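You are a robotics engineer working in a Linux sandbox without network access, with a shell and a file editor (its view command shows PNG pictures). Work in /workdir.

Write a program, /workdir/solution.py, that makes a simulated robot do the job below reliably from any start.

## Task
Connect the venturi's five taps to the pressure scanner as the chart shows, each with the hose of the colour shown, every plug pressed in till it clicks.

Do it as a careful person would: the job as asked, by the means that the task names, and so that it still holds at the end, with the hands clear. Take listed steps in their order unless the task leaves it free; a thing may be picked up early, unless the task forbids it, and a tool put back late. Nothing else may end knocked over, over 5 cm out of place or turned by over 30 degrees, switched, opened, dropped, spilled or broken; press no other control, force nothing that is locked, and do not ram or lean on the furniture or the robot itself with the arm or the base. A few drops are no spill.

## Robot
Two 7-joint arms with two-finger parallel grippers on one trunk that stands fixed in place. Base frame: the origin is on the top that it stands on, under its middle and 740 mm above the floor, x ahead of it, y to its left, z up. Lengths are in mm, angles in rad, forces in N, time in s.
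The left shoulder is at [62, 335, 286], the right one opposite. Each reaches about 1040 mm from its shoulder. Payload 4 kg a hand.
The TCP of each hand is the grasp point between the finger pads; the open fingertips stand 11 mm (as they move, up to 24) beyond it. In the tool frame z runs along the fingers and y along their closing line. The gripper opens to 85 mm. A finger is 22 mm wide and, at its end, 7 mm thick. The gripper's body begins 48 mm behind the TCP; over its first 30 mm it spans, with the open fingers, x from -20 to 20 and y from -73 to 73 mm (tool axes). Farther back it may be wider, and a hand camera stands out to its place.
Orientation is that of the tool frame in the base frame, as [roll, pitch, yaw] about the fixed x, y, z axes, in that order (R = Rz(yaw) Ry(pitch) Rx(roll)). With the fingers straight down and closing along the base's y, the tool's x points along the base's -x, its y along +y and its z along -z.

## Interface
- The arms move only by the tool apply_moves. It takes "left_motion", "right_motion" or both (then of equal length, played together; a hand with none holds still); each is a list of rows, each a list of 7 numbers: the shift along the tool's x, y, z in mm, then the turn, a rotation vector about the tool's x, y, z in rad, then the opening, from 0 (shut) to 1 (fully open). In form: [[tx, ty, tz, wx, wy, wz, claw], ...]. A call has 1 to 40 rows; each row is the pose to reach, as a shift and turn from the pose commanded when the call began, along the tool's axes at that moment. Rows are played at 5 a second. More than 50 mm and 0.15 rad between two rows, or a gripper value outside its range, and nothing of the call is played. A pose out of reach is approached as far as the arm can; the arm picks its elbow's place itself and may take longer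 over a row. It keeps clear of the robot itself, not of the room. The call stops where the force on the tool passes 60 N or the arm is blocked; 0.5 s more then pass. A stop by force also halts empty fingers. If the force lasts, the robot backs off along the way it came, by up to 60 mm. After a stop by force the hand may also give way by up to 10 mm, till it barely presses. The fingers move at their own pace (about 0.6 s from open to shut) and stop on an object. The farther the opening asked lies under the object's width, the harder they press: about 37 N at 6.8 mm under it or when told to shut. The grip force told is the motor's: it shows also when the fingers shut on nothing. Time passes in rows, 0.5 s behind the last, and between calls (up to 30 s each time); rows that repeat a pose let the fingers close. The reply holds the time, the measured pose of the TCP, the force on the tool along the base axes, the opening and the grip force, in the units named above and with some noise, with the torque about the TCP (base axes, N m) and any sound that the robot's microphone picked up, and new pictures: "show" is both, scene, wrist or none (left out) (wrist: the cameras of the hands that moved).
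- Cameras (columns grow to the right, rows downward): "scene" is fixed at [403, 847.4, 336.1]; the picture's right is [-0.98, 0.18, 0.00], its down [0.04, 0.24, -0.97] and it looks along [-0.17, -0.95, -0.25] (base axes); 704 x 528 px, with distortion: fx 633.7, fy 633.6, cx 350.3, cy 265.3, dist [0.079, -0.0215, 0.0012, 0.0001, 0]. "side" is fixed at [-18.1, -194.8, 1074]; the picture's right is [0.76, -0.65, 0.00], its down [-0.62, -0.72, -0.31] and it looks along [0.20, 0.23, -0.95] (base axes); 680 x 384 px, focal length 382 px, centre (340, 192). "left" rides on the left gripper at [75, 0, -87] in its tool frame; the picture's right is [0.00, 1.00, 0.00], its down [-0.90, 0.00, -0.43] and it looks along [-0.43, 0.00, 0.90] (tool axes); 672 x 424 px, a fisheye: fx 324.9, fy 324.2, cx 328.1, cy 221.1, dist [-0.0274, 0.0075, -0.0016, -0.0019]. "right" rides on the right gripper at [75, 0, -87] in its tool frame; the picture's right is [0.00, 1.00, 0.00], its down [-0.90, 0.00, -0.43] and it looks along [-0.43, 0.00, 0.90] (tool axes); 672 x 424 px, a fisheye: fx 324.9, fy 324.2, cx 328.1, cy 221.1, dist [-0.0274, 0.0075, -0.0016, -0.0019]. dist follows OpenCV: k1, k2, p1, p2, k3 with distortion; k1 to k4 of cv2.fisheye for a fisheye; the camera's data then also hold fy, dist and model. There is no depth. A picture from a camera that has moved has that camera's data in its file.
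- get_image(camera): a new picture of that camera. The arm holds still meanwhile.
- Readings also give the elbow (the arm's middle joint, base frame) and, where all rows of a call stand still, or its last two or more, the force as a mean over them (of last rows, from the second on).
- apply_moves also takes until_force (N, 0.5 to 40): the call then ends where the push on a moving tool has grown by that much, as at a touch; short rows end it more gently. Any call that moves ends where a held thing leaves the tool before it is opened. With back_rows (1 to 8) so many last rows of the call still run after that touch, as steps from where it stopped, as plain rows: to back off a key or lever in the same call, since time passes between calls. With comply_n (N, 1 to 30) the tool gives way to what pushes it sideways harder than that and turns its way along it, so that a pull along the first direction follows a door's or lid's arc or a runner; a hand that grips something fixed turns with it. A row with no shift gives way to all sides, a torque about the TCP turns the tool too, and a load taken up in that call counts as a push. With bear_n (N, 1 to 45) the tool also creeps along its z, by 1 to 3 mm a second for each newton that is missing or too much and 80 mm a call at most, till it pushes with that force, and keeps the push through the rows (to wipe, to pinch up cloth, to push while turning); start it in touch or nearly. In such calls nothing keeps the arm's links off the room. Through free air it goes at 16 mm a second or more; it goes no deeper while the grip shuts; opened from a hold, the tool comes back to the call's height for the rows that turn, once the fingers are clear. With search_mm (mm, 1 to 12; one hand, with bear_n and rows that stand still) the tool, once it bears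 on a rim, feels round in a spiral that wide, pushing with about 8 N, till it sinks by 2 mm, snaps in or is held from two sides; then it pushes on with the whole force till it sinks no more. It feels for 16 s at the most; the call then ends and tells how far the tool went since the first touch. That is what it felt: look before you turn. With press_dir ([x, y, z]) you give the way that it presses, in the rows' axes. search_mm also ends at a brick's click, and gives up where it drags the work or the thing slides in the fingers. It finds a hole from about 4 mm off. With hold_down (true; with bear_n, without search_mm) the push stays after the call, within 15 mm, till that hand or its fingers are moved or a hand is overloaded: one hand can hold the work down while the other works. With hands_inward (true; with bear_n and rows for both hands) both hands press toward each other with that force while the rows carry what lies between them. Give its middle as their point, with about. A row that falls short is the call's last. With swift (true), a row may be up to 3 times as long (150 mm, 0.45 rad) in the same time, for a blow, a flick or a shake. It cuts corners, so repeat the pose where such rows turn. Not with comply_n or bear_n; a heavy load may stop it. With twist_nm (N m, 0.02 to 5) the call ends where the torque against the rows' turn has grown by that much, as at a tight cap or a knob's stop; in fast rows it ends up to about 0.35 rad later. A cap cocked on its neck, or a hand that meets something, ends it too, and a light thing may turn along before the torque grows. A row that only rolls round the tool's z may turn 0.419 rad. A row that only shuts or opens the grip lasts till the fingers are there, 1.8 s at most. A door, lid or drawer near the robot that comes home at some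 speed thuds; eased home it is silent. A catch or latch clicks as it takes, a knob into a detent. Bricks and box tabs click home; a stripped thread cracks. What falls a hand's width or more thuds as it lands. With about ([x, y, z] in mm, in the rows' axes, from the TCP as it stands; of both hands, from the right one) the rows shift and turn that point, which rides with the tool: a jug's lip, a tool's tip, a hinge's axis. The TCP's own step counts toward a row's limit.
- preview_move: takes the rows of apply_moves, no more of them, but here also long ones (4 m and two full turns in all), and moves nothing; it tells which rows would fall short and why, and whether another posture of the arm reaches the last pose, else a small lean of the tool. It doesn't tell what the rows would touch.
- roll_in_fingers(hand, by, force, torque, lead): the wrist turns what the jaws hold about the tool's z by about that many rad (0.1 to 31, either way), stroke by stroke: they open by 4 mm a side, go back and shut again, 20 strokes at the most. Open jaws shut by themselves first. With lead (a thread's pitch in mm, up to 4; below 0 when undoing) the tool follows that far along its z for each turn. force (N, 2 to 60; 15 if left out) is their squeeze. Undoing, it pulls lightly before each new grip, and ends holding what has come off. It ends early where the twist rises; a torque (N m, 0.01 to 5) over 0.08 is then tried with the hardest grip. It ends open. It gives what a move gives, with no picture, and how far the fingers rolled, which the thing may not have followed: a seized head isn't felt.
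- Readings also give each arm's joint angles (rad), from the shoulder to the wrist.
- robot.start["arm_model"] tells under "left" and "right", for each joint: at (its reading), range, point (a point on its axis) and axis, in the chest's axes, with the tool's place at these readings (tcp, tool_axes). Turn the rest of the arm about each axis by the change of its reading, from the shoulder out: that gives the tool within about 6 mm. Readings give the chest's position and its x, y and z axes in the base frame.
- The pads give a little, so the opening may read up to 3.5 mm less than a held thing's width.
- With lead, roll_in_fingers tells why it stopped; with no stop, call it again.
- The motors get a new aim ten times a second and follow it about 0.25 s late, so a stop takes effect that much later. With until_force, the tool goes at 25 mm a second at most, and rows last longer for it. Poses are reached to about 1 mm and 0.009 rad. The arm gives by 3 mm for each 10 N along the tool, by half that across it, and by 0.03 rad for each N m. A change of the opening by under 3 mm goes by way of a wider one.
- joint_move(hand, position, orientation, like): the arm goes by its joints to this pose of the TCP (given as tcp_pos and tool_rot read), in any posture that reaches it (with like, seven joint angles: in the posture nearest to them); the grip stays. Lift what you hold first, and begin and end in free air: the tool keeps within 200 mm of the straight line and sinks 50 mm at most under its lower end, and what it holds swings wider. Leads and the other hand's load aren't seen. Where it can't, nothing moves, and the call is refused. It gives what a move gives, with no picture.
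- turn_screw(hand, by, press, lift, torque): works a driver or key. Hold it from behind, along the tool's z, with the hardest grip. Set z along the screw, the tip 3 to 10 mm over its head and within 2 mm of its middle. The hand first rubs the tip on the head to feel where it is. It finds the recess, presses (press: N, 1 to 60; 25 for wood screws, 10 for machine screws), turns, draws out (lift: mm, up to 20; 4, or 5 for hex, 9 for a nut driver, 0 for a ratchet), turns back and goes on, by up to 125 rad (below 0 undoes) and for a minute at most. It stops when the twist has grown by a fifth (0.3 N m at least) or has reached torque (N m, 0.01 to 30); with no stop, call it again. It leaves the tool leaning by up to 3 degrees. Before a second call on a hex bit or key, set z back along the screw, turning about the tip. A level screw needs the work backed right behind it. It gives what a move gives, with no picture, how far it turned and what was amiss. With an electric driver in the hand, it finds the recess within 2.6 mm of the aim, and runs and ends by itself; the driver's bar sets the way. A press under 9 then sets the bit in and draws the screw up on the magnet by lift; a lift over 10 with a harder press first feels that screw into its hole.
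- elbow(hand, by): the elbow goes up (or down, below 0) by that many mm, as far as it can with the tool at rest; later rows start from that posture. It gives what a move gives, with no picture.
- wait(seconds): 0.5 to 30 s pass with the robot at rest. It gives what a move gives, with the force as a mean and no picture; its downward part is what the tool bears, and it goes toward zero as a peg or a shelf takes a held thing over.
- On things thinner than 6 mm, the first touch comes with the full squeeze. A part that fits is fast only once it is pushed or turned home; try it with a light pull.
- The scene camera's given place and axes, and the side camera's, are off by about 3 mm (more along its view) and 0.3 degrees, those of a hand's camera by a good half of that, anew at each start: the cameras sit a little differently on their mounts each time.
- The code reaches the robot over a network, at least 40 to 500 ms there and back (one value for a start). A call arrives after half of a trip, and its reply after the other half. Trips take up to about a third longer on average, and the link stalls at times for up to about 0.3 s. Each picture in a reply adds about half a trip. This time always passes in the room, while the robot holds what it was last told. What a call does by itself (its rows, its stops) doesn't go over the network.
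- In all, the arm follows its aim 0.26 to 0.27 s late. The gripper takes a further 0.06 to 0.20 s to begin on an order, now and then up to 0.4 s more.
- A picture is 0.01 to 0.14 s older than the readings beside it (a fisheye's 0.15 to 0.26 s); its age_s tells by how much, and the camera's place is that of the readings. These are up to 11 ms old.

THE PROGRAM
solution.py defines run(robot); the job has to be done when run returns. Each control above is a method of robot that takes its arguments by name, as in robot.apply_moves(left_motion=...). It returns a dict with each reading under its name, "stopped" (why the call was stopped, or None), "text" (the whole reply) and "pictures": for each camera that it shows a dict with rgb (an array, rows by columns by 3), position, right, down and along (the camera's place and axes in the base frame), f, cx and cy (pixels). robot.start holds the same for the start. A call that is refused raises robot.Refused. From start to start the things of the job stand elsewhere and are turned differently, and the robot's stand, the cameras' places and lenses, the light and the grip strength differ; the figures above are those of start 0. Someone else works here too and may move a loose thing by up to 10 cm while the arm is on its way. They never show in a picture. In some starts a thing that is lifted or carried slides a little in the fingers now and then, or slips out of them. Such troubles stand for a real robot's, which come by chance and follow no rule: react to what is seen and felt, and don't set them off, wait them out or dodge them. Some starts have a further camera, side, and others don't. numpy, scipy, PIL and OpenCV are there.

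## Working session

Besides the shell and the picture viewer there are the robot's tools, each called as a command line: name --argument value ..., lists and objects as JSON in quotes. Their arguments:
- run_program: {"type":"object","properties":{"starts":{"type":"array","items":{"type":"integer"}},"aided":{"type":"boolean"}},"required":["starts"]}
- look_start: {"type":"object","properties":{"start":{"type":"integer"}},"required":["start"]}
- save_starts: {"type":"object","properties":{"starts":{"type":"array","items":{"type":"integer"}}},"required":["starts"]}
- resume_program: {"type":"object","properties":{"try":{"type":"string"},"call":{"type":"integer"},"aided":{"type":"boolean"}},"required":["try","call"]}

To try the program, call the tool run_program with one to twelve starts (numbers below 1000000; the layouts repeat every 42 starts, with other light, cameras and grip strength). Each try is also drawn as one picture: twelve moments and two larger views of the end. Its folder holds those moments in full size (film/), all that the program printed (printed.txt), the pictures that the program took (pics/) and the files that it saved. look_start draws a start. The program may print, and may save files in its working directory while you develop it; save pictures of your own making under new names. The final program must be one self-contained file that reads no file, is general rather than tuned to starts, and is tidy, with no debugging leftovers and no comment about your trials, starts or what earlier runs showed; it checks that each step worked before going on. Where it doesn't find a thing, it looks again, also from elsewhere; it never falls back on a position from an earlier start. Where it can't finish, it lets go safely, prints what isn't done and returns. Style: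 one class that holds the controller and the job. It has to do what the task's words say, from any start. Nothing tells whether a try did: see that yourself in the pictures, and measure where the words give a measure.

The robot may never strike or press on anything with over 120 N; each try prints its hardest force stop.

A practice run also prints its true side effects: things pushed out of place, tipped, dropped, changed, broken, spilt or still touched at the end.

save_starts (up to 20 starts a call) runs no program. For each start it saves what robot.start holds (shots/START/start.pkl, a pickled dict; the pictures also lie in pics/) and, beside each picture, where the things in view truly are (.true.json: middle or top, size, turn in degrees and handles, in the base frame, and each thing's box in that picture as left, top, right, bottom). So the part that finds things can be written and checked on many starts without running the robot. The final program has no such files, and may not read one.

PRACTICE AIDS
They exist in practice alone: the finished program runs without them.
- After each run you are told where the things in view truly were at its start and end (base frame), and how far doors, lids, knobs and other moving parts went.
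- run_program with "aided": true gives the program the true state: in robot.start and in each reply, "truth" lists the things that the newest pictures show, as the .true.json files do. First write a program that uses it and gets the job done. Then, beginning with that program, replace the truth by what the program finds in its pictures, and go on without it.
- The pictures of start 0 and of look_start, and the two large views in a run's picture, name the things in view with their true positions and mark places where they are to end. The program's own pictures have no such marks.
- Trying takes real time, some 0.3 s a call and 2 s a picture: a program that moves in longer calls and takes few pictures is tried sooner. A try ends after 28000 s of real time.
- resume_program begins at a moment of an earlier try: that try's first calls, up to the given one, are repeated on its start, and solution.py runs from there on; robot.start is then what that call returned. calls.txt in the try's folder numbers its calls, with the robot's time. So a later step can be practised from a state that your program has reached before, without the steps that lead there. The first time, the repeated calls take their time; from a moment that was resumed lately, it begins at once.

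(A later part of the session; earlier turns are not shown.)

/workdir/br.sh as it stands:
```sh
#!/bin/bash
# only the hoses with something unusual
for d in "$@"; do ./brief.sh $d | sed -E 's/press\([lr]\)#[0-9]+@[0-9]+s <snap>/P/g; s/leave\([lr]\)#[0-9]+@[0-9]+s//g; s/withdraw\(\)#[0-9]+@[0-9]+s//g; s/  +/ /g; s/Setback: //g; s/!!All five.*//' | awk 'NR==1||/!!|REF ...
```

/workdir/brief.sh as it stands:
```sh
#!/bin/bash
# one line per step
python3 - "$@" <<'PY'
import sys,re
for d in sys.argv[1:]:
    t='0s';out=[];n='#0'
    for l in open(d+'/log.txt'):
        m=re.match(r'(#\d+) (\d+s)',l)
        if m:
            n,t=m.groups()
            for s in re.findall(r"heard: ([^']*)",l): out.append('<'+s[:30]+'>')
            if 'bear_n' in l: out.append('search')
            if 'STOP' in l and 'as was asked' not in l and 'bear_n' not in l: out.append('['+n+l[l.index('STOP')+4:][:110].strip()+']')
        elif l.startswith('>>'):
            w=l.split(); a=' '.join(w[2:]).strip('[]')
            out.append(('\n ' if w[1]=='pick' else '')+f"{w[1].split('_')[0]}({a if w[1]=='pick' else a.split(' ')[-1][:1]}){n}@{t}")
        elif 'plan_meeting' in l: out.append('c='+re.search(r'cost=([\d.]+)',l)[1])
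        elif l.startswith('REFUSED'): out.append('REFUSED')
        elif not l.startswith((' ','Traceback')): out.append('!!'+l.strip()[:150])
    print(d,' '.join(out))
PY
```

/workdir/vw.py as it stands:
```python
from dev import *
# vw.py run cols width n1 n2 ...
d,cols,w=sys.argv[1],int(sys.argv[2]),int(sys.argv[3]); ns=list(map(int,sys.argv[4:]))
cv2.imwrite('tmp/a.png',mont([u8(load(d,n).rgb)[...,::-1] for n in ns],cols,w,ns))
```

run_program --starts '[70,71,72,73,74,75,76,77,78,79,80,81]'

```text
start 70: the program ran to its end; ended at 761 s after 363 calls; force stops 0; side effects: none; picture: runs/035_start70/film.png
truly, at the start (base frame, mm): red pressure hose middle [373.0, -225.0, 12.0]; red hose plug middle [254.0, -208.0, 8.0], turned -86.0 degrees; red hose plug middle [486.0, -195.0, 8.0], turned -89.0 degrees; yellow pressure hose middle [355.0, -364.0, 4.0]; yellow hose plug middle [249.0, -315.0, 8.0], turned -102.0 degrees; yellow hose plug middle [472.0, -362.0, 8.0], turned -102.0 degrees; green pressure hose middle [406.0, -112.0, 4.0]; green hose plug middle [294.0, -144.0, 8.0], turned -61.0 degrees; green hose plug middle [493.0, -33.0, 8.0], turned -61.0 degrees; blue pressure hose middle [311.0, -214.0, 9.0]; blue hose plug middle [203.0, -171.0, 8.0], turned -99.0 degrees; blue hose plug middle [428.0, -209.0, 8.0], turned -102.0 degrees; white pressure hose middle [233.0, -65.0, 4.0]; white hose plug middle [118.0, -41.0, 8.0], turned -89.0 degrees; white hose plug middle [346.0, -35.0, 8.0], turned -89.0 degrees; hose chart middle [572.0, 236.0, 133.0], turned -94.0 degrees
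truly, at the end (base frame, mm): red pressure hose middle [321.0, 221.0, 106.0]; red hose plug middle [255.0, 270.0, 57.0], turned -59.0 degrees; red hose plug middle [375.0, 215.0, 55.0], turned -55.0 degrees; yellow pressure hose middle [329.0, 173.0, 107.0]; yellow hose plug middle [375.0, 105.0, 55.0], turned 18.0 degrees; yellow hose plug middle [255.0, 214.0, 57.0], turned 68.0 degrees; green pressure hose middle [305.0, 225.0, 108.0]; green hose plug middle [375.0, 270.0, 55.0], turned 162.0 degrees; green hose plug middle [255.0, 160.0, 57.0], turned 68.0 degrees; blue pressure hose middle [302.0, 64.0, 111.0]; blue hose plug middle [255.0, 105.0, 57.0], turned -81.0 degrees; blue hose plug middle [375.0, 50.0, 55.0], turned 150.0 degrees; white pressure hose middle [305.0, 115.0, 100.0]; white hose plug middle [375.0, 160.0, 55.0], turned -159.0 degrees; white hose plug middle [255.0, 50.0, 57.0], turned 84.0 degrees; cell thumb nut middle [375.0, 615.0, 8.0], turned -90.0 degrees

start 71: the program ran to its end; ended at 929 s after 393 calls; force stops 0; side effects: none; picture: runs/035_start71/film.png
truly, at the start (base frame, mm): red pressure hose middle [322.0, -180.0, 4.0]; red hose plug middle [205.0, -165.0, 8.0], turned -84.0 degrees; red hose plug middle [432.0, -140.0, 8.0], turned -84.0 degrees; yellow pressure hose middle [164.0, -284.0, 4.0]; yellow hose plug middle [76.0, -208.0, 8.0], turned -118.0 degrees; yellow hose plug middle [278.0, -314.0, 8.0], turned -118.0 degrees; green pressure hose middle [175.0, 28.0, 4.0]; green hose plug middle [74.0, 87.0, 8.0], turned -107.0 degrees; green hose plug middle [292.0, 20.0, 8.0], turned -107.0 degrees; blue pressure hose middle [160.0, -228.0, 4.0]; blue hose plug middle [69.0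, -155.0, 8.0], turned -115.0 degrees; blue hose plug middle [274.0, -253.0, 8.0], turned -115.0 degrees; white pressure hose middle [362.0, -79.0, 4.0]; white hose plug middle [256.0, -29.0, 8.0], turned -102.0 degrees; white hose plug middle [479.0, -77.0, 8.0], turned -102.0 degrees; venturi logbook middle [578.0, -290.0, 7.0], turned -177.0 degrees
truly, at the end (base frame, mm): red pressure hose middle [281.0, 314.0, 93.0]; red hose plug middle [325.0, 265.0, 55.0], turned 33.0 degrees; red hose plug middle [205.0, 320.0, 57.0], turned 14.0 degrees; yellow pressure hose middle [277.0, 223.0, 102.0]; yellow hose plug middle [325.0, 155.0, 55.0], turned 76.0 degrees; yellow hose plug middle [205.0, 264.0, 57.0], turned 68.0 degrees; green pressure hose middle [272.0, 258.0, 105.0]; green hose plug middle [205.0, 210.0, 57.0], turned -5.0 degrees; green hose plug middle [325.0, 320.0, 55.0], turned -131.0 degrees; blue pressure hose middle [258.0, 104.0, 108.0]; blue hose plug middle [205.0, 155.0, 57.0], turned -49.0 degrees; blue hose plug middle [325.0, 100.0, 55.0], turned -118.0 degrees; white pressure hose middle [249.0, 167.0, 96.0]; white hose plug middle [325.0, 210.0, 55.0], turned 157.0 degrees; white hose plug middle [205.0, 100.0, 57.0], turned 158.0 degrees; cell thumb nut middle [325.0, 665.0, 8.0], turned -90.0 degrees

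start 72: the program ran to its end; ended at 800 s after 360 calls; force stops 0; side effects: none; picture: runs/035_start72/film.png
truly, at the start (base frame, mm): red pressure hose middle [194.0, -54.0, 7.0]; red hose plug middle [77.0, -38.0, 8.0], turned -84.0 degrees; red hose plug middle [308.0, -21.0, 8.0], turned -88.0 degrees; yellow pressure hose middle [329.0, -290.0, 4.0]; yellow hose plug middle [212.0, -289.0, 8.0], turned -78.0 degrees; yellow hose plug middle [435.0, -240.0, 8.0], turned -78.0 degrees; green pressure hose middle [288.0, -41.0, 4.0]; green hose plug middle [179.0, -1.0, 8.0], turned -97.0 degrees; green hose plug middle [405.0, -28.0, 8.0], turned -97.0 degrees; blue pressure hose middle [255.0, -239.0, 4.0]; blue hose plug middle [139.0, -225.0, 8.0], turned -84.0 degrees; blue hose plug middle [365.0, -200.0, 8.0], turned -84.0 degrees; white pressure hose middle [253.0, -137.0, 4.0]; white hose plug middle [138.0, -157.0, 8.0], turned -67.0 degrees; white hose plug middle [347.0, -68.0, 8.0], turned -67.0 degrees; hose chart middle [498.0, 224.0, 133.0], turned -95.0 degrees
truly, at the end (base frame, mm): red pressure hose middle [282.0, 314.0, 98.0]; red hose plug middle [325.0, 265.0, 55.0], turned 7.0 degrees; red hose plug middle [205.0, 320.0, 57.0], turned 26.0 degrees; yellow pressure hose middle [265.0, 222.0, 103.0]; yellow hose plug middle [325.0, 155.0, 55.0], turned 131.0 degrees; yellow hose plug middle [205.0, 265.0, 57.0], turned 158.0 degrees; green pressure hose middle [277.0, 256.0, 106.0]; green hose plug middle [205.0, 210.0, 57.0], turned 32.0 degrees; green hose plug middle [325.0, 320.0, 55.0], turned -33.0 degrees; blue pressure hose middle [257.0, 112.0, 108.0]; blue hose plug middle [205.0, 155.0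, 57.0], turned -94.0 degrees; blue hose plug middle [325.0, 100.0, 55.0], turned 127.0 degrees; white pressure hose middle [273.0, 145.0, 99.0]; white hose plug middle [205.0, 100.0, 57.0], turned -22.0 degrees; white hose plug middle [325.0, 210.0, 55.0], turned -138.0 degrees; cell thumb nut middle [325.0, 665.0, 8.0], turned -90.0 degrees

start 73: the program ran to its end; ended at 940 s after 427 calls; force stops 0; side effects: none; picture: runs/035_start73/film.png
truly, at the start (base frame, mm): red pressure hose middle [206.0, -245.0, 4.0]; red hose plug middle [106.0, -186.0, 8.0], turned -108.0 degrees; red hose plug middle [322.0, -249.0, 9.0], turned -105.0 degrees; yellow pressure hose middle [335.0, -370.0, 4.0]; yellow hose plug middle [219.0, -389.0, 8.0], turned -68.0 degrees; yellow hose plug middle [430.0, -302.0, 8.0], turned -68.0 degrees; green pressure hose middle [213.0, -93.0, 4.0]; green hose plug middle [108.0, -40.0, 8.0], turned -103.0 degrees; green hose plug middle [330.0, -92.0, 8.0], turned -103.0 degrees; blue pressure hose middle [334.0, -244.0, 6.0]; blue hose plug middle [221.0, -234.0, 9.0], turned -85.0 degrees; blue hose plug middle [428.0, -182.0, 8.0], turned -67.0 degrees; white pressure hose middle [382.0, -183.0, 4.0]; white hose plug middle [272.0, -174.0, 8.0], turned -83.0 degrees; white hose plug middle [498.0, -146.0, 8.0], turned -83.0 degrees; hose chart middle [577.0, 99.0, 133.0], turned -89.0 degrees
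truly, at the end (base frame, mm): red pressure hose middle [306.0, 221.0, 104.0]; red hose plug middle [255.0, 270.0, 57.0], turned -52.0 degrees; red hose plug middle [375.0, 215.0, 55.0], turned -152.0 degrees; yellow pressure hose middle [329.0, 173.0, 106.0]; yellow hose plug middle [375.0, 105.0, 55.0], turned 37.0 degrees; yellow hose plug middle [255.0, 214.0, 57.0], turned 44.0 degrees; green pressure hose middle [323.0, 202.0, 109.0]; green hose plug middle [255.0, 160.0, 57.0], turned -73.0 degrees; green hose plug middle [375.0, 270.0, 55.0], turned -107.0 degrees; blue pressure hose middle [304.0, 59.0, 112.0]; blue hose plug middle [255.0, 105.0, 57.0], turned -92.0 degrees; blue hose plug middle [375.0, 50.0, 55.0], turned 166.0 degrees; white pressure hose middle [303.0, 118.0, 107.0]; white hose plug middle [375.0, 159.0, 55.0], turned 113.0 degrees; white hose plug middle [255.0, 50.0, 57.0], turned -177.0 degrees; orange bar baffle middle [240.0, 650.0, 5.0], turned -100.0 degrees

start 74: the program ran to its end; ended at 793 s after 345 calls; force stops 0; side effects: none; picture: runs/035_start74/film.png
truly, at the start (base frame, mm): red pressure hose middle [284.0, -216.0, 4.0]; red hose plug middle [171.0, -184.0, 8.0], turned -93.0 degrees; red hose plug middle [398.0, -195.0, 8.0], turned -93.0 degrees; yellow pressure hose middle [252.0, -367.0, 4.0]; yellow hose plug middle [150.0, -309.0, 8.0], turned -107.0 degrees; yellow hose plug middle [369.0, -374.0, 8.0], turned -107.0 degrees; green pressure hose middle [199.0, -80.0, 4.0]; green hose plug middle [110.0, -4.0, 8.0], turned -117.0 degrees; green hose plug middle [312.0, -109.0, 8.0], turned -117.0 degrees; blue pressure hose middle [298.0, -269.0, 4.0]; blue hose plug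 middle [185.0, -236.0, 8.0], turned -93.0 degrees; blue hose plug middle [413.0, -249.0, 8.0], turned -93.0 degrees; white pressure hose middle [182.0, -142.0, 4.0]; white hose plug middle [95.0, -64.0, 8.0], turned -119.0 degrees; white hose plug middle [295.0, -173.0, 8.0], turned -119.0 degrees; hose chart middle [583.0, 128.0, 133.0], turned -87.0 degrees
truly, at the end (base frame, mm): red pressure hose middle [315.0, 218.0, 104.0]; red hose plug middle [255.0, 270.0, 57.0], turned -48.0 degrees; red hose plug middle [375.0, 215.0, 55.0], turned -52.0 degrees; yellow pressure hose middle [309.0, 153.0, 107.0]; yellow hose plug middle [254.0, 215.0, 58.0], turned -56.0 degrees; yellow hose plug middle [375.0, 105.0, 55.0], turned 147.0 degrees; green pressure hose middle [322.0, 201.0, 107.0]; green hose plug middle [255.0, 160.0, 57.0], turned -75.0 degrees; green hose plug middle [375.0, 270.0, 55.0], turned -109.0 degrees; blue pressure hose middle [304.0, 58.0, 113.0]; blue hose plug middle [255.0, 105.0, 57.0], turned -85.0 degrees; blue hose plug middle [375.0, 50.0, 55.0], turned -177.0 degrees; white pressure hose middle [299.0, 120.0, 100.0]; white hose plug middle [375.0, 160.0, 55.0], turned 166.0 degrees; white hose plug middle [255.0, 50.0, 57.0], turned 138.0 degrees; cell thumb nut middle [375.0, 615.0, 8.0], turned -90.0 degrees

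start 75: the program ran to its end; ended at 759 s after 350 calls; force stops 0; side effects: none; picture: runs/035_start75/film.png
truly, at the start (base frame, mm): red pressure hose middle [419.0, -99.0, 4.0]; red hose plug middle [306.0, -63.0, 8.0], turned -94.0 degrees; red hose plug middle [534.0, -81.0, 8.0], turned -95.0 degrees; yellow pressure hose middle [299.0, -371.0, 4.0]; yellow hose plug middle [184.0, -355.0, 8.0], turned -85.0 degrees; yellow hose plug middle [411.0, -334.0, 8.0], turned -85.0 degrees; green pressure hose middle [309.0, -97.0, 8.0]; green hose plug middle [193.0, -76.0, 8.0], turned -87.0 degrees; green hose plug middle [422.0, -65.0, 8.0], turned -89.0 degrees; blue pressure hose middle [337.0, -241.0, 4.0]; blue hose plug middle [220.0, -245.0, 8.0], turned -75.0 degrees; blue hose plug middle [440.0, -186.0, 8.0], turned -75.0 degrees; white pressure hose middle [266.0, -176.0, 4.0]; white hose plug middle [154.0, -143.0, 8.0], turned -93.0 degrees; white hose plug middle [381.0, -156.0, 8.0], turned -93.0 degrees; hose chart middle [543.0, 248.0, 133.0], turned -79.0 degrees
truly, at the end (base frame, mm): red pressure hose middle [320.0, 267.0, 112.0]; red hose plug middle [375.0, 215.0, 56.0], turned 47.0 degrees; red hose plug middle [255.0, 270.0, 57.0], turned 155.0 degrees; yellow pressure hose middle [330.0, 174.0, 103.0]; yellow hose plug middle [375.0, 105.0, 55.0], turned 40.0 degrees; yellow hose plug middle [255.0, 215.0, 57.0], turned 36.0 degrees; green pressure hose middle [328.0, 208.0, 106.0]; green hose plug middle [255.0, 160.0, 57.0], turned 30.0 degrees; green hose plug middle [375.0, 270.0, 55.0], turned -7.0 degrees; blue pressure hose middle [305.0, 58.0, 113.0]; blue hose plug middle [255.0,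 105.0, 57.0], turned -85.0 degrees; blue hose plug middle [375.0, 50.0, 55.0], turned 173.0 degrees; white pressure hose middle [299.0, 120.0, 100.0]; white hose plug middle [375.0, 160.0, 55.0], turned 162.0 degrees; white hose plug middle [255.0, 50.0, 57.0], turned 135.0 degrees; cell thumb nut middle [310.0, 615.0, 8.0], turned -90.0 degrees

start 76: the program ran to its end; ended at 815 s after 367 calls; force stops 0; side effects: none; picture: runs/035_start76/film.png
truly, at the start (base frame, mm): red pressure hose middle [275.0, -152.0, 4.0]; red hose plug middle [160.0, -128.0, 8.0], turned -89.0 degrees; red hose plug middle [389.0, -124.0, 8.0], turned -90.0 degrees; yellow pressure hose middle [273.0, -323.0, 4.0]; yellow hose plug middle [156.0, -331.0, 8.0], turned -73.0 degrees; yellow hose plug middle [374.0, -264.0, 8.0], turned -73.0 degrees; green pressure hose middle [191.0, 16.0, 6.0]; green hose plug middle [105.0, 95.0, 8.0], turned -119.0 degrees; green hose plug middle [304.0, -15.0, 8.0], turned -119.0 degrees; blue pressure hose middle [141.0, -139.0, 4.0]; blue hose plug middle [26.0, -117.0, 8.0], turned -87.0 degrees; blue hose plug middle [253.0, -106.0, 8.0], turned -87.0 degrees; white pressure hose middle [219.0, -94.0, 4.0]; white hose plug middle [110.0, -38.0, 8.0], turned -106.0 degrees; white hose plug middle [329.0, -101.0, 8.0], turned -106.0 degrees; venturi logbook middle [578.0, -290.0, 7.0], turned -177.0 degrees
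truly, at the end (base frame, mm): red pressure hose middle [280.0, 310.0, 93.0]; red hose plug middle [326.0, 265.0, 55.0], turned 57.0 degrees; red hose plug middle [205.0, 320.0, 57.0], turned -14.0 degrees; yellow pressure hose middle [275.0, 220.0, 112.0]; yellow hose plug middle [205.0, 265.0, 57.0], turned -30.0 degrees; yellow hose plug middle [325.0, 155.0, 55.0], turned 134.0 degrees; green pressure hose middle [253.0, 276.0, 107.0]; green hose plug middle [325.0, 320.0, 55.0], turned -150.0 degrees; green hose plug middle [205.0, 210.0, 57.0], turned 144.0 degrees; blue pressure hose middle [273.0, 151.0, 109.0]; blue hose plug middle [205.0, 155.0, 57.0], turned 77.0 degrees; blue hose plug middle [325.0, 100.0, 55.0], turned 90.0 degrees; white pressure hose middle [250.0, 166.0, 101.0]; white hose plug middle [325.0, 210.0, 55.0], turned 170.0 degrees; white hose plug middle [205.0, 100.0, 57.0], turned 158.0 degrees; hose chart middle [526.0, 302.0, 133.0], turned -88.0 degrees

start 77: the program ran to its end; ended at 854 s after 347 calls; force stops 0; side effects: none; picture: runs/035_start77/film.png
truly, at the start (base frame, mm): red pressure hose middle [361.0, -77.0, 15.0]; red hose plug middle [253.0, -29.0, 8.0], turned -102.0 degrees; red hose plug middle [478.0, -74.0, 8.0], turned -102.0 degrees; yellow pressure hose middle [305.0, -267.0, 4.0]; yellow hose plug middle [191.0, -244.0, 8.0], turned -89.0 degrees; yellow hose plug middle [419.0, -238.0, 8.0], turned -88.0 degrees; green pressure hose middle [219.0, -64.0, 4.0]; green hose plug middle [104.0, -43.0, 8.0], turned -87.0 degrees; green hose plug middle [332.0, -30.0, 8.0], turned -87.0 degrees; blue pressure hose middle [237.0, -211.0, 4.0]; blue hose plug middle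 [122.0, -187.0, 8.0], turned -89.0 degrees; blue hose plug middle [350.0, -181.0, 8.0], turned -89.0 degrees; white pressure hose middle [267.0, -138.0, 4.0]; white hose plug middle [151.0, -125.0, 8.0], turned -83.0 degrees; white hose plug middle [377.0, -97.0, 8.0], turned -83.0 degrees; venturi logbook middle [578.0, -290.0, 7.0], turned -177.0 degrees
truly, at the end (base frame, mm): red pressure hose middle [281.0, 307.0, 97.0]; red hose plug middle [325.0, 265.0, 55.0], turned 65.0 degrees; red hose plug middle [205.0, 320.0, 57.0], turned -22.0 degrees; yellow pressure hose middle [267.0, 223.0, 105.0]; yellow hose plug middle [325.0, 155.0, 55.0], turned 112.0 degrees; yellow hose plug middle [205.0, 265.0, 57.0], turned 148.0 degrees; green pressure hose middle [278.0, 257.0, 108.0]; green hose plug middle [205.0, 210.0, 57.0], turned 31.0 degrees; green hose plug middle [325.0, 320.0, 55.0], turned -18.0 degrees; blue pressure hose middle [254.0, 108.0, 113.0]; blue hose plug middle [205.0, 155.0, 57.0], turned -92.0 degrees; blue hose plug middle [325.0, 100.0, 55.0], turned -177.0 degrees; white pressure hose middle [254.0, 172.0, 104.0]; white hose plug middle [325.0, 210.0, 55.0], turned 47.0 degrees; white hose plug middle [205.0, 100.0, 57.0], turned 169.0 degrees; hose chart middle [503.0, 323.0, 133.0], turned -79.0 degrees

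start 78: the program ran to its end; ended at 835 s after 360 calls; force stops 0; side effects: none; picture: runs/035_start78/film.png
truly, at the start (base frame, mm): red pressure hose middle [363.0, -199.0, 4.0]; red hose plug middle [260.0, -142.0, 8.0], turned -107.0 degrees; red hose plug middle [479.0, -202.0, 8.0], turned -105.0 degrees; yellow pressure hose middle [178.0, -426.0, 4.0]; yellow hose plug middle [63.0, -406.0, 8.0], turned -86.0 degrees; yellow hose plug middle [290.0, -392.0, 8.0], turned -86.0 degrees; green pressure hose middle [264.0, -152.0, 4.0]; green hose plug middle [147.0, -150.0, 8.0], turned -78.0 degrees; green hose plug middle [370.0, -102.0, 8.0], turned -78.0 degrees; blue pressure hose middle [262.0, -344.0, 4.0]; blue hose plug middle [146.0, -325.0, 8.0], turned -86.0 degrees; blue hose plug middle [373.0, -309.0, 8.0], turned -86.0 degrees; white pressure hose middle [260.0, -249.0, 4.0]; white hose plug middle [144.0, -267.0, 8.0], turned -68.0 degrees; white hose plug middle [354.0, -180.0, 8.0], turned -66.0 degrees; hose chart middle [534.0, 125.0, 133.0], turned -85.0 degrees
truly, at the end (base frame, mm): red pressure hose middle [257.0, 173.0, 101.0]; red hose plug middle [205.0, 220.0, 57.0], turned -11.0 degrees; red hose plug middle [325.0, 165.0, 55.0], turned -134.0 degrees; yellow pressure hose middle [254.0, 96.0, 105.0]; yellow hose plug middle [205.0, 165.0, 57.0], turned -77.0 degrees; yellow hose plug middle [325.0, 55.0, 55.0], turned -140.0 degrees; green pressure hose middle [271.0, 150.0, 106.0]; green hose plug middle [205.0, 110.0, 57.0], turned -91.0 degrees; green hose plug middle [325.0, 220.0, 55.0], turned -124.0 degrees; blue pressure hose middle [253.0, 9.0, 110.0]; blue hose plug middle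 [205.0, 55.0, 57.0], turned -108.0 degrees; blue hose plug middle [325.0, 0.0, 55.0], turned 155.0 degrees; white pressure hose middle [275.0, 42.0, 102.0]; white hose plug middle [206.0, 0.0, 57.0], turned -49.0 degrees; white hose plug middle [325.0, 110.0, 55.0], turned -124.0 degrees; cell thumb nut middle [325.0, 565.0, 8.0], turned -90.0 degrees

start 79: the program ran to its end; ended at 791 s after 345 calls; force stops 0; side effects: none; picture: runs/035_start79/film.png
truly, at the start (base frame, mm): red pressure hose middle [275.0, -210.0, 4.0]; red hose plug middle [161.0, -180.0, 8.0], turned -92.0 degrees; red hose plug middle [389.0, -185.0, 8.0], turned -91.0 degrees; yellow pressure hose middle [275.0, -335.0, 4.0]; yellow hose plug middle [158.0, -324.0, 8.0], turned -82.0 degrees; yellow hose plug middle [384.0, -293.0, 8.0], turned -82.0 degrees; green pressure hose middle [251.0, -84.0, 4.0]; green hose plug middle [141.0, -43.0, 8.0], turned -97.0 degrees; green hose plug middle [368.0, -71.0, 8.0], turned -97.0 degrees; blue pressure hose middle [391.0, -284.0, 4.0]; blue hose plug middle [274.0, -296.0, 8.0], turned -71.0 degrees; blue hose plug middle [489.0, -220.0, 8.0], turned -71.0 degrees; white pressure hose middle [185.0, -147.0, 4.0]; white hose plug middle [88.0, -86.0, 8.0], turned -112.0 degrees; white hose plug middle [300.0, -172.0, 8.0], turned -112.0 degrees; hose chart middle [591.0, 114.0, 133.0], turned -90.0 degrees
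truly, at the end (base frame, mm): red pressure hose middle [313.0, 216.0, 106.0]; red hose plug middle [255.0, 270.0, 57.0], turned -61.0 degrees; red hose plug middle [375.0, 215.0, 55.0], turned -47.0 degrees; yellow pressure hose middle [310.0, 153.0, 107.0]; yellow hose plug middle [255.0, 215.0, 57.0], turned -59.0 degrees; yellow hose plug middle [375.0, 105.0, 55.0], turned 148.0 degrees; green pressure hose middle [324.0, 206.0, 107.0]; green hose plug middle [255.0, 160.0, 57.0], turned 36.0 degrees; green hose plug middle [375.0, 270.0, 55.0], turned -45.0 degrees; blue pressure hose middle [305.0, 59.0, 113.0]; blue hose plug middle [255.0, 105.0, 57.0], turned -91.0 degrees; blue hose plug middle [375.0, 50.0, 55.0], turned -178.0 degrees; white pressure hose middle [304.0, 115.0, 106.0]; white hose plug middle [375.0, 160.0, 55.0], turned 158.0 degrees; white hose plug middle [255.0, 50.0, 57.0], turned 136.0 degrees; cell thumb nut middle [310.0, 615.0, 8.0], turned -90.0 degrees

start 80: the program ran to its end; ended at 751 s after 350 calls; force stops 0; side effects: none; picture: runs/035_start80/film.png
truly, at the start (base frame, mm): red pressure hose middle [234.0, -252.0, 4.0]; red hose plug middle [117.0, -233.0, 8.0], turned -86.0 degrees; red hose plug middle [345.0, -216.0, 8.0], turned -85.0 degrees; yellow pressure hose middle [259.0, -363.0, 4.0]; yellow hose plug middle [151.0, -319.0, 8.0], turned -99.0 degrees; yellow hose plug middle [376.0, -355.0, 8.0], turned -99.0 degrees; green pressure hose middle [211.0, -93.0, 4.0]; green hose plug middle [117.0, -22.0, 8.0], turned -114.0 degrees; green hose plug middle [326.0, -114.0, 8.0], turned -114.0 degrees; blue pressure hose middle [336.0, -270.0, 5.0]; blue hose plug middle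 [221.0, -248.0, 8.0], turned -89.0 degrees; blue hose plug middle [449.0, -239.0, 8.0], turned -88.0 degrees; white pressure hose middle [307.0, -199.0, 11.0]; white hose plug middle [193.0, -210.0, 8.0], turned -76.0 degrees; white hose plug middle [415.0, -156.0, 8.0], turned -77.0 degrees; hose chart middle [548.0, 190.0, 133.0], turned -86.0 degrees
truly, at the end (base frame, mm): red pressure hose middle [308.0, 218.0, 104.0]; red hose plug middle [255.0, 270.0, 57.0], turned -56.0 degrees; red hose plug middle [375.0, 215.0, 55.0], turned -146.0 degrees; yellow pressure hose middle [327.0, 172.0, 109.0]; yellow hose plug middle [375.0, 105.0, 55.0], turned 20.0 degrees; yellow hose plug middle [255.0, 215.0, 57.0], turned 92.0 degrees; green pressure hose middle [323.0, 201.0, 110.0]; green hose plug middle [255.0, 160.0, 57.0], turned -77.0 degrees; green hose plug middle [375.0, 270.0, 55.0], turned -102.0 degrees; blue pressure hose middle [305.0, 61.0, 112.0]; blue hose plug middle [254.0, 105.0, 57.0], turned -88.0 degrees; blue hose plug middle [375.0, 50.0, 55.0], turned 143.0 degrees; white pressure hose middle [322.0, 96.0, 106.0]; white hose plug middle [255.0, 50.0, 57.0], turned -46.0 degrees; white hose plug middle [375.0, 160.0, 55.0], turned -69.0 degrees; cell thumb nut middle [310.0, 615.0, 8.0], turned -90.0 degrees

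start 81: the program ran to its end; ended at 966 s after 436 calls; force stops 0; side effects: none; picture: runs/035_start81/film.png
truly, at the start (base frame, mm): red pressure hose middle [172.0, -194.0, 4.0]; red hose plug middle [58.0, -164.0, 8.0], turned -91.0 degrees; red hose plug middle [286.0, -169.0, 8.0], turned -91.0 degrees; yellow pressure hose middle [223.0, -306.0, 5.0]; yellow hose plug middle [123.0, -245.0, 8.0], turned -110.0 degrees; yellow hose plug middle [340.0, -317.0, 8.0], turned -110.0 degrees; green pressure hose middle [251.0, -41.0, 4.0]; green hose plug middle [134.0, -41.0, 8.0], turned -76.0 degrees; green hose plug middle [355.0, 12.0, 8.0], turned -76.0 degrees; blue pressure hose middle [140.0, -258.0, 4.0]; blue hose plug middle [32.0, -211.0, 8.0], turned -100.0 degrees; blue hose plug middle [257.0, -252.0, 8.0], turned -100.0 degrees; white pressure hose middle [220.0, -133.0, 4.0]; white hose plug middle [104.0, -117.0, 8.0], turned -84.0 degrees; white hose plug middle [331.0, -94.0, 8.0], turned -84.0 degrees; venturi logbook middle [578.0, -290.0, 7.0], turned -177.0 degrees
truly, at the end (base frame, mm): red pressure hose middle [280.0, 309.0, 93.0]; red hose plug middle [325.0, 265.0, 55.0], turned 46.0 degrees; red hose plug middle [205.0, 320.0, 57.0], turned -15.0 degrees; yellow pressure hose middle [275.0, 223.0, 104.0]; yellow hose plug middle [325.0, 155.0, 55.0], turned 99.0 degrees; yellow hose plug middle [205.0, 265.0, 57.0], turned 69.0 degrees; green pressure hose middle [252.0, 276.0, 105.0]; green hose plug middle [325.0, 320.0, 55.0], turned -163.0 degrees; green hose plug middle [205.0, 210.0, 57.0], turned 137.0 degrees; blue pressure hose middle [258.0, 118.0, 109.0]; blue hose plug middle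 [205.0, 155.0, 57.0], turned -4.0 degrees; blue hose plug middle [326.0, 99.0, 55.0], turned 169.0 degrees; white pressure hose middle [249.0, 168.0, 95.0]; white hose plug middle [325.0, 210.0, 55.0], turned 158.0 degrees; white hose plug middle [205.0, 100.0, 57.0], turned 157.0 degrees; cell thumb nut middle [325.0, 665.0, 8.0], turned -90.0 degrees
```

```bash
cd /workdir && cp -r src old/src035; for d in runs/035_start*; do echo "== $d: $(grep -c snap $d/log.txt) snaps, $(grep -c 'pop' $d/log.txt) pops, $(grep -c thud $d/log.txt) thuds, $(grep -c '>> set_down' $d/log.txt) setdowns; $(tail -1 $d/log.txt)"; grep -n "Setback\|REFUSED" $d/log.txt | cut -c1-200; done; ./br.sh runs/035_start73 runs/035_start81 runs/035_start71 | cut -c1-500
```

```text
== runs/035_start70: 10 snaps, 0 pops, 0 thuds, 0 setdowns; END ['white', 'red', 'yellow', 'green', 'blue'] 10 761.3 1574
== runs/035_start71: 10 snaps, 0 pops, 0 thuds, 0 setdowns; END ['red', 'white', 'yellow', 'green', 'blue'] 10 928.9 1934
== runs/035_start72: 10 snaps, 0 pops, 0 thuds, 0 setdowns; END ['red', 'white', 'yellow', 'green', 'blue'] 10 800.4 1678
== runs/035_start73: 10 snaps, 0 pops, 0 thuds, 1 setdowns; END ['white', 'red', 'yellow', 'green', 'blue'] 10 940.1 1995
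69:Setback: the hanging plug was not found
89:Setback: the hanging plug was not found
== runs/035_start74: 10 snaps, 0 pops, 0 thuds, 0 setdowns; END ['red', 'white', 'yellow', 'green', 'blue'] 10 793.1 1589
== runs/035_start75: 10 snaps, 0 pops, 0 thuds, 0 setdowns; END ['red', 'white', 'yellow', 'green', 'blue'] 10 758.9 1634
== runs/035_start76: 10 snaps, 0 pops, 0 thuds, 0 setdowns; END ['red', 'white', 'yellow', 'green', 'blue'] 10 815.0 1585
== runs/035_start77: 10 snaps, 0 pops, 0 thuds, 0 setdowns; END ['red', 'white', 'yellow', 'green', 'blue'] 10 854.0 1647
== runs/035_start78: 10 snaps, 0 pops, 0 thuds, 0 setdowns; END ['red', 'white', 'yellow', 'blue', 'green'] 10 835.2 1750
== runs/035_start79: 10 snaps, 0 pops, 0 thuds, 0 setdowns; END ['red', 'white', 'yellow', 'green', 'blue'] 10 790.7 1565
== runs/035_start80: 10 snaps, 0 pops, 0 thuds, 0 setdowns; END ['red', 'white', 'yellow', 'green', 'blue'] 10 750.9 1650
== runs/035_start81: 10 snaps, 0 pops, 0 thuds, 0 setdowns; END ['red', 'white', 'yellow', 'green', 'blue'] 10 965.5 1998
runs/035_start73 
 pick(white)#33@79s take(l)#53@136s c=0.77 !!the hanging plug was not found take(l)#66@162s c=0.51 !!the hanging plug was not found set(l)#82@193s 
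runs/035_start81 
runs/035_start71 
```

```bash
cd /workdir && sed -n 36,100p runs/035_start73/log.txt | sed 's/plan_pick .* -> /plan_pick -> /; s/plug_near .*n=\([0-9]*\).* -> /plug_near \1 -> /' | grep -v wait | cut -c1-220; python3 vw.py 035_start73 3 620 $(sed -n 50,90p runs/035_start73/log.txt | grep "hanging_plug" | sed 's/.*n=\([0-9]*\)}.*/\1/' | head -9)
```

```text
#36 98s joint r [ 343.4 -173.5  333.7] F[1. 0. 1.] w85.2 q[ 0.36  0.21 -0.04  1.57 -0.11  1.61  2.69]   
  = lying_plugs [{hand=right n=38} white] -> [{centre=[ 277.66 -173.24    7.93] axis=[-0.99 -0.12 -0.  ] score=0.60} {centre=[ 491.78 -147.25    7.95] axis=[ 0.99  0.11 -0.01] score=0.56}] (0.6s)
  = plan_pick -> {hold={centre=[ 491.78 -147.25    7.95] axis=[ 0.99  0.11 -0.01] behind=0 index=0 cost=1.83 crossed=False opening=40.00} hand=left grip={centre=[-0.63  0.   25.05] axis=[0.67 0.   0.74]} lean=[0. 0. 1.] 
#39 104s joint r [ 329.5 -511.2  380.1] F[ 1.  0. -0.] w85.2 q[-0.48  0.02  0.12  1.61 -0.    1.51  2.16]   
#40 108s joint l [404.  464.1 349.4] F[-0.  0.  0.] w85.2 q[-0.13  0.15  0.08  1.58  0.2   1.44  1.35]   
#41 111s joint l [477.2 374.2 325.1] F[-0.  1.  0.] w85.2 q[0.2  0.27 0.02 1.57 0.41 1.37 0.52]   
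#42 115s joint l [525.8 232.9 301.8] F[ 0. -0.  0.] w85.2 q[ 0.55  0.39 -0.02  1.56  0.62  1.29 -0.32]   
#43 118s joint l [514.1  51.8 276.4] F[0. 1. 0.] w85.2 q[ 0.9   0.51 -0.06  1.54  0.82  1.22 -1.14]   
#44 121s joint l [ 416.2 -137.3  244.3] F[1. 0. 0.] w85.2 q[ 1.24  0.63 -0.11  1.53  1.03  1.13 -1.98]   
#45 123s joint l [ 474.6 -148.7  164.6] F[-0. -1. -0.] w85.2 q[ 1.18  0.8  -0.06  1.49  1.11  0.98 -2.05]   
  = plug_near 46 -> {centre=[ 491.84 -147.2     7.58] axis=[ 0.99  0.15 -0.01] score=0.69} (0.1s)
#47 125s apply l [ 473.5 -151.5   83.9] F[-1. -0.  0.] w85.2   
  = plug_near 48 -> {centre=[ 492.2  -147.28    6.98] axis=[ 0.99  0.13 -0.01] score=0.66} (0.1s)
#49 127s apply l [ 474.2 -149.8   48.7] F[1. 0. 1.] w39.4   
#50 129s apply l [ 474.  -149.7   24.3] F[-1. -0. -0.] w39.4 {'until_force': 8}  
#51 131s apply l [ 474.  -149.7   24.4] F[-0. -1. -1.] w16.0   
  = held_plug [{hand=left n=52} white {centre=[-0.36  0.03 25.3 ] axis=[0.67 0.   0.74]}] -> {centre=[ 1.09  0.87 23.22] axis=[0.67 0.01 0.74] score=0.61} (0.2s)
#53 136s apply l [ 474.  -149.9  306.2] F[1. 1. 0.] w16.0   
>> take_other_end [white left]
  = held_plug [{hand=left n=54} white {centre=[ 1.09  0.87 23.22] axis=[0.67 0.01 0.74] score=0.61}] -> {centre=[ 0.65  0.77 24.1 ] axis=[0.68 0.01 0.73] score=0.57} (0.2s)
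  = plan_meeting [white left {centre=[ 0.65  0.77 24.1 ] axis=[0.68 0.01 0.73] score=0.57} {centre=[-95.     0.   169.45] axis=[0. 0. 1.]}] -> {cost=0.77 socket={left:[374.98 159.8   49.19] right:[254.65  50.12  50.73]} 
#55 142s joint l [463.5 -19.5 349.8] F[-0.  1. -0.] w16.0 q[ 0.44  0.61 -0.6   0.96  0.34  1.65 -1.76]   
#56 145s joint r [ 366.2 -281.3  321.1] F[0. 0. 1.] w85.2 q[ 0.03  0.03 -0.35  1.81  0.24  1.34  1.82]   
#57 149s joint r [243.6 -89.4 276.6] F[-0.  0. -1.] w85.2 q[ 0.9   0.02 -0.44  2.03  0.46  1.15  1.5 ]   
#58 152s joint r [285.  -65.1 231.8] F[1. 0. 1.] w85.2 q[ 1.33  0.19 -0.1   2.14  0.79  1.02  1.01]   
  = hanging_plug [{hand=right n=59} white {centre=[400. -90. 180.] axis=[-0. -0. -1.]} 150] -> {centre=[ 408.14 -125.27  191.72] axis=[ 0.18 -0.18 -0.97] score=0.51} (0.8s)
#60 154s apply r [295.7 -16.7 231.1] F[ 0. -1. -0.] w85.2   
  = hanging_plug [{hand=right n=61} white {centre=[400. -90. 180.] axis=[-0. -0. -1.]} 150] -> {centre=[ 496.94 -175.71  157.49] axis=[-0.2  -0.2  -0.96] score=0.47} (0.9s)
#62 157s apply r [ 273.5 -114.2  232.2] F[-0.  0.  0.] w85.2   
  = hanging_plug [{hand=right n=63} white {centre=[400. -90. 180.] axis=[-0. -0. -1.]} 150] -> {centre=[ 411.84 -122.94  188.91] axis=[ 0.18 -0.18 -0.97] score=0.49} (0.8s)
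#64 160s apply r [286.4 -65.9 276.2] F[ 0.  0. -0.] w85.2   
  = hanging_plug [{hand=right n=65} white {centre=[400. -90. 180.] axis=[-0. -0. -1.]} 150] -> None (0.9s)
Setback: the hanging plug was not found
>> withdraw []
#66 162s apply l [463.7 -19.7 379. ] F[ 0.  0. -0.] w16.0   
>> take_other_end [white left]
  = held_plug [{hand=left n=67} white {centre=[ 0.65  0.77 24.1 ] axis=[0.68 0.01 0.73] score=0.57}] -> {centre=[ 1.34  0.71 22.69] axis=[0.68 0.01 0.74] score=0.59} (0.2s)
  = plan_meeting [white left {centre=[ 1.34  0.71 22.69] axis=[0.68 0.01 0.74] score=0.59} {centre=[-95.     0.   169.23] axis=[0. 0. 1.]}] -> {cost=0.51 socket={left:[374.98 159.8   49.19] right:[254.65  50.12  50.73]} 
#68 166s joint r [277.  -96.5 305.7] F[ 0. -0.  0.] w85.2 q[ 1.28 -0.   -0.15  2.07  0.68  1.2   1.22]   
#69 169s joint r [ 366.1 -303.9  327.8] F[-0. -0.  0.] w85.2 q[0.74 0.   0.33 1.85 0.34 1.36 1.17]   
#70 173s joint r [ 330.1 -511.2  379.8] F[ 0.  0. -0.] w85.2 q[-0.48  0.02  0.11  1.6   0.    1.52  1.12]   
#71 175s joint l [463.6 -19.1 348.5] F[ 0. -0.  0.] w16.0 q[ 0.45  0.61 -0.58  0.96  0.33  1.64 -1.75]   
#72 178s joint r [ 362.8 -322.9  364. ] F[-0. -1.  0.] w85.2 q[ 0.22 -0.07 -0.13  1.8   0.33  1.4   1.07]   
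#73 181s joint r [ 302.1 -128.8  377.8] F[-1.  1.  0.] w85.2 q[ 1.07 -0.17 -0.24  2.    0.68  1.28  1.02]   
#74 183s joint r [285.2 -65.3 231.8] F[ 0. -1. -0.] w85.2 q[ 1.33  0.19 -0.09  2.14  0.78  1.02  1.02]   
  = hanging_plug [{hand=right n=75} white {centre=[400. -90. 180.] axis=[-0. -0. -1.]} 150] -> {centre=[ 412.   -117.83  185.13] axis=[ 0.19 -0.16 -0.97] score=0.50} (0.9s)
#76 185s apply r [296.6 -17.4 232.3] F[1. 0. 0.] w85.2   
  = hanging_plug [{hand=right n=77} white {centre=[400. -90. 180.] axis=[-0. -0. -1.]} 150] -> {centre=[ 412.49 -118.93  184.72] axis=[ 0.19 -0.15 -0.97] score=0.53} (0.9s)
#78 188s apply r [ 274.  -115.5  233. ] F[-0. -0. -0.] w85.2   
  = hanging_plug [{hand=right n=79} white {centre=[400. -90. 180.] axis=[-0. -0. -1.]} 150] -> {centre=[ 418.04 -117.86  183.04] axis=[ 0.16 -0.16 -0.97] score=0.49} (0.8s)
#80 191s apply r [286.5 -65.7 276.7] F[-0. -0.  0.] w85.2   
  = hanging_plug [{hand=right n=81} white {centre=[400. -90. 180.] axis=[-0. -0. -1.]} 150] -> None (0.9s)
Setback: the hanging plug was not found
>> withdraw []
#82 193s apply l [462.4 -20.  379.5] F[ 0. -0. -1.] w16.0   
>> set_down [left]
#83 195s joint r [ 303.2 -119.1  335.5] F[1. 0. 0.] w85.2 q[ 1.21 -0.08 -0.09  2.04  0.66  1.22  1.39]   
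#84 199s joint r [ 368.8 -320.5  345.1] F[-0. -0.  0.] w85.2 q[ 0.59 -0.04  0.23  1.83  0.34  1.37  1.5 ]   
#85 202s joint r [ 330.1 -510.6  379.6] F[-0. -1. -0.] w85.2 q[-0.55  0.02  0.05  1.6  -0.    1.51  1.64]   
#86 205s joint l [ 379.4 -180.6  330.3] F[ 0.  0. -1.] w16.0 q[ 1.01  0.77  0.    0.64  0.    1.74 -1.8 ]   
#87 218s apply l [ 319.3 -180.7   42.1] F[-0.  0.  4.] w16.0 {'until_force': 6}  
#88 220s apply l [ 319.1 -180.7   42.1] F[-0.  0.  0.] w40.4   
>> withdraw []
#89 223s apply l [ 319.7 -180.7  250.6] F[0. 0. 1.] w40.4   
```

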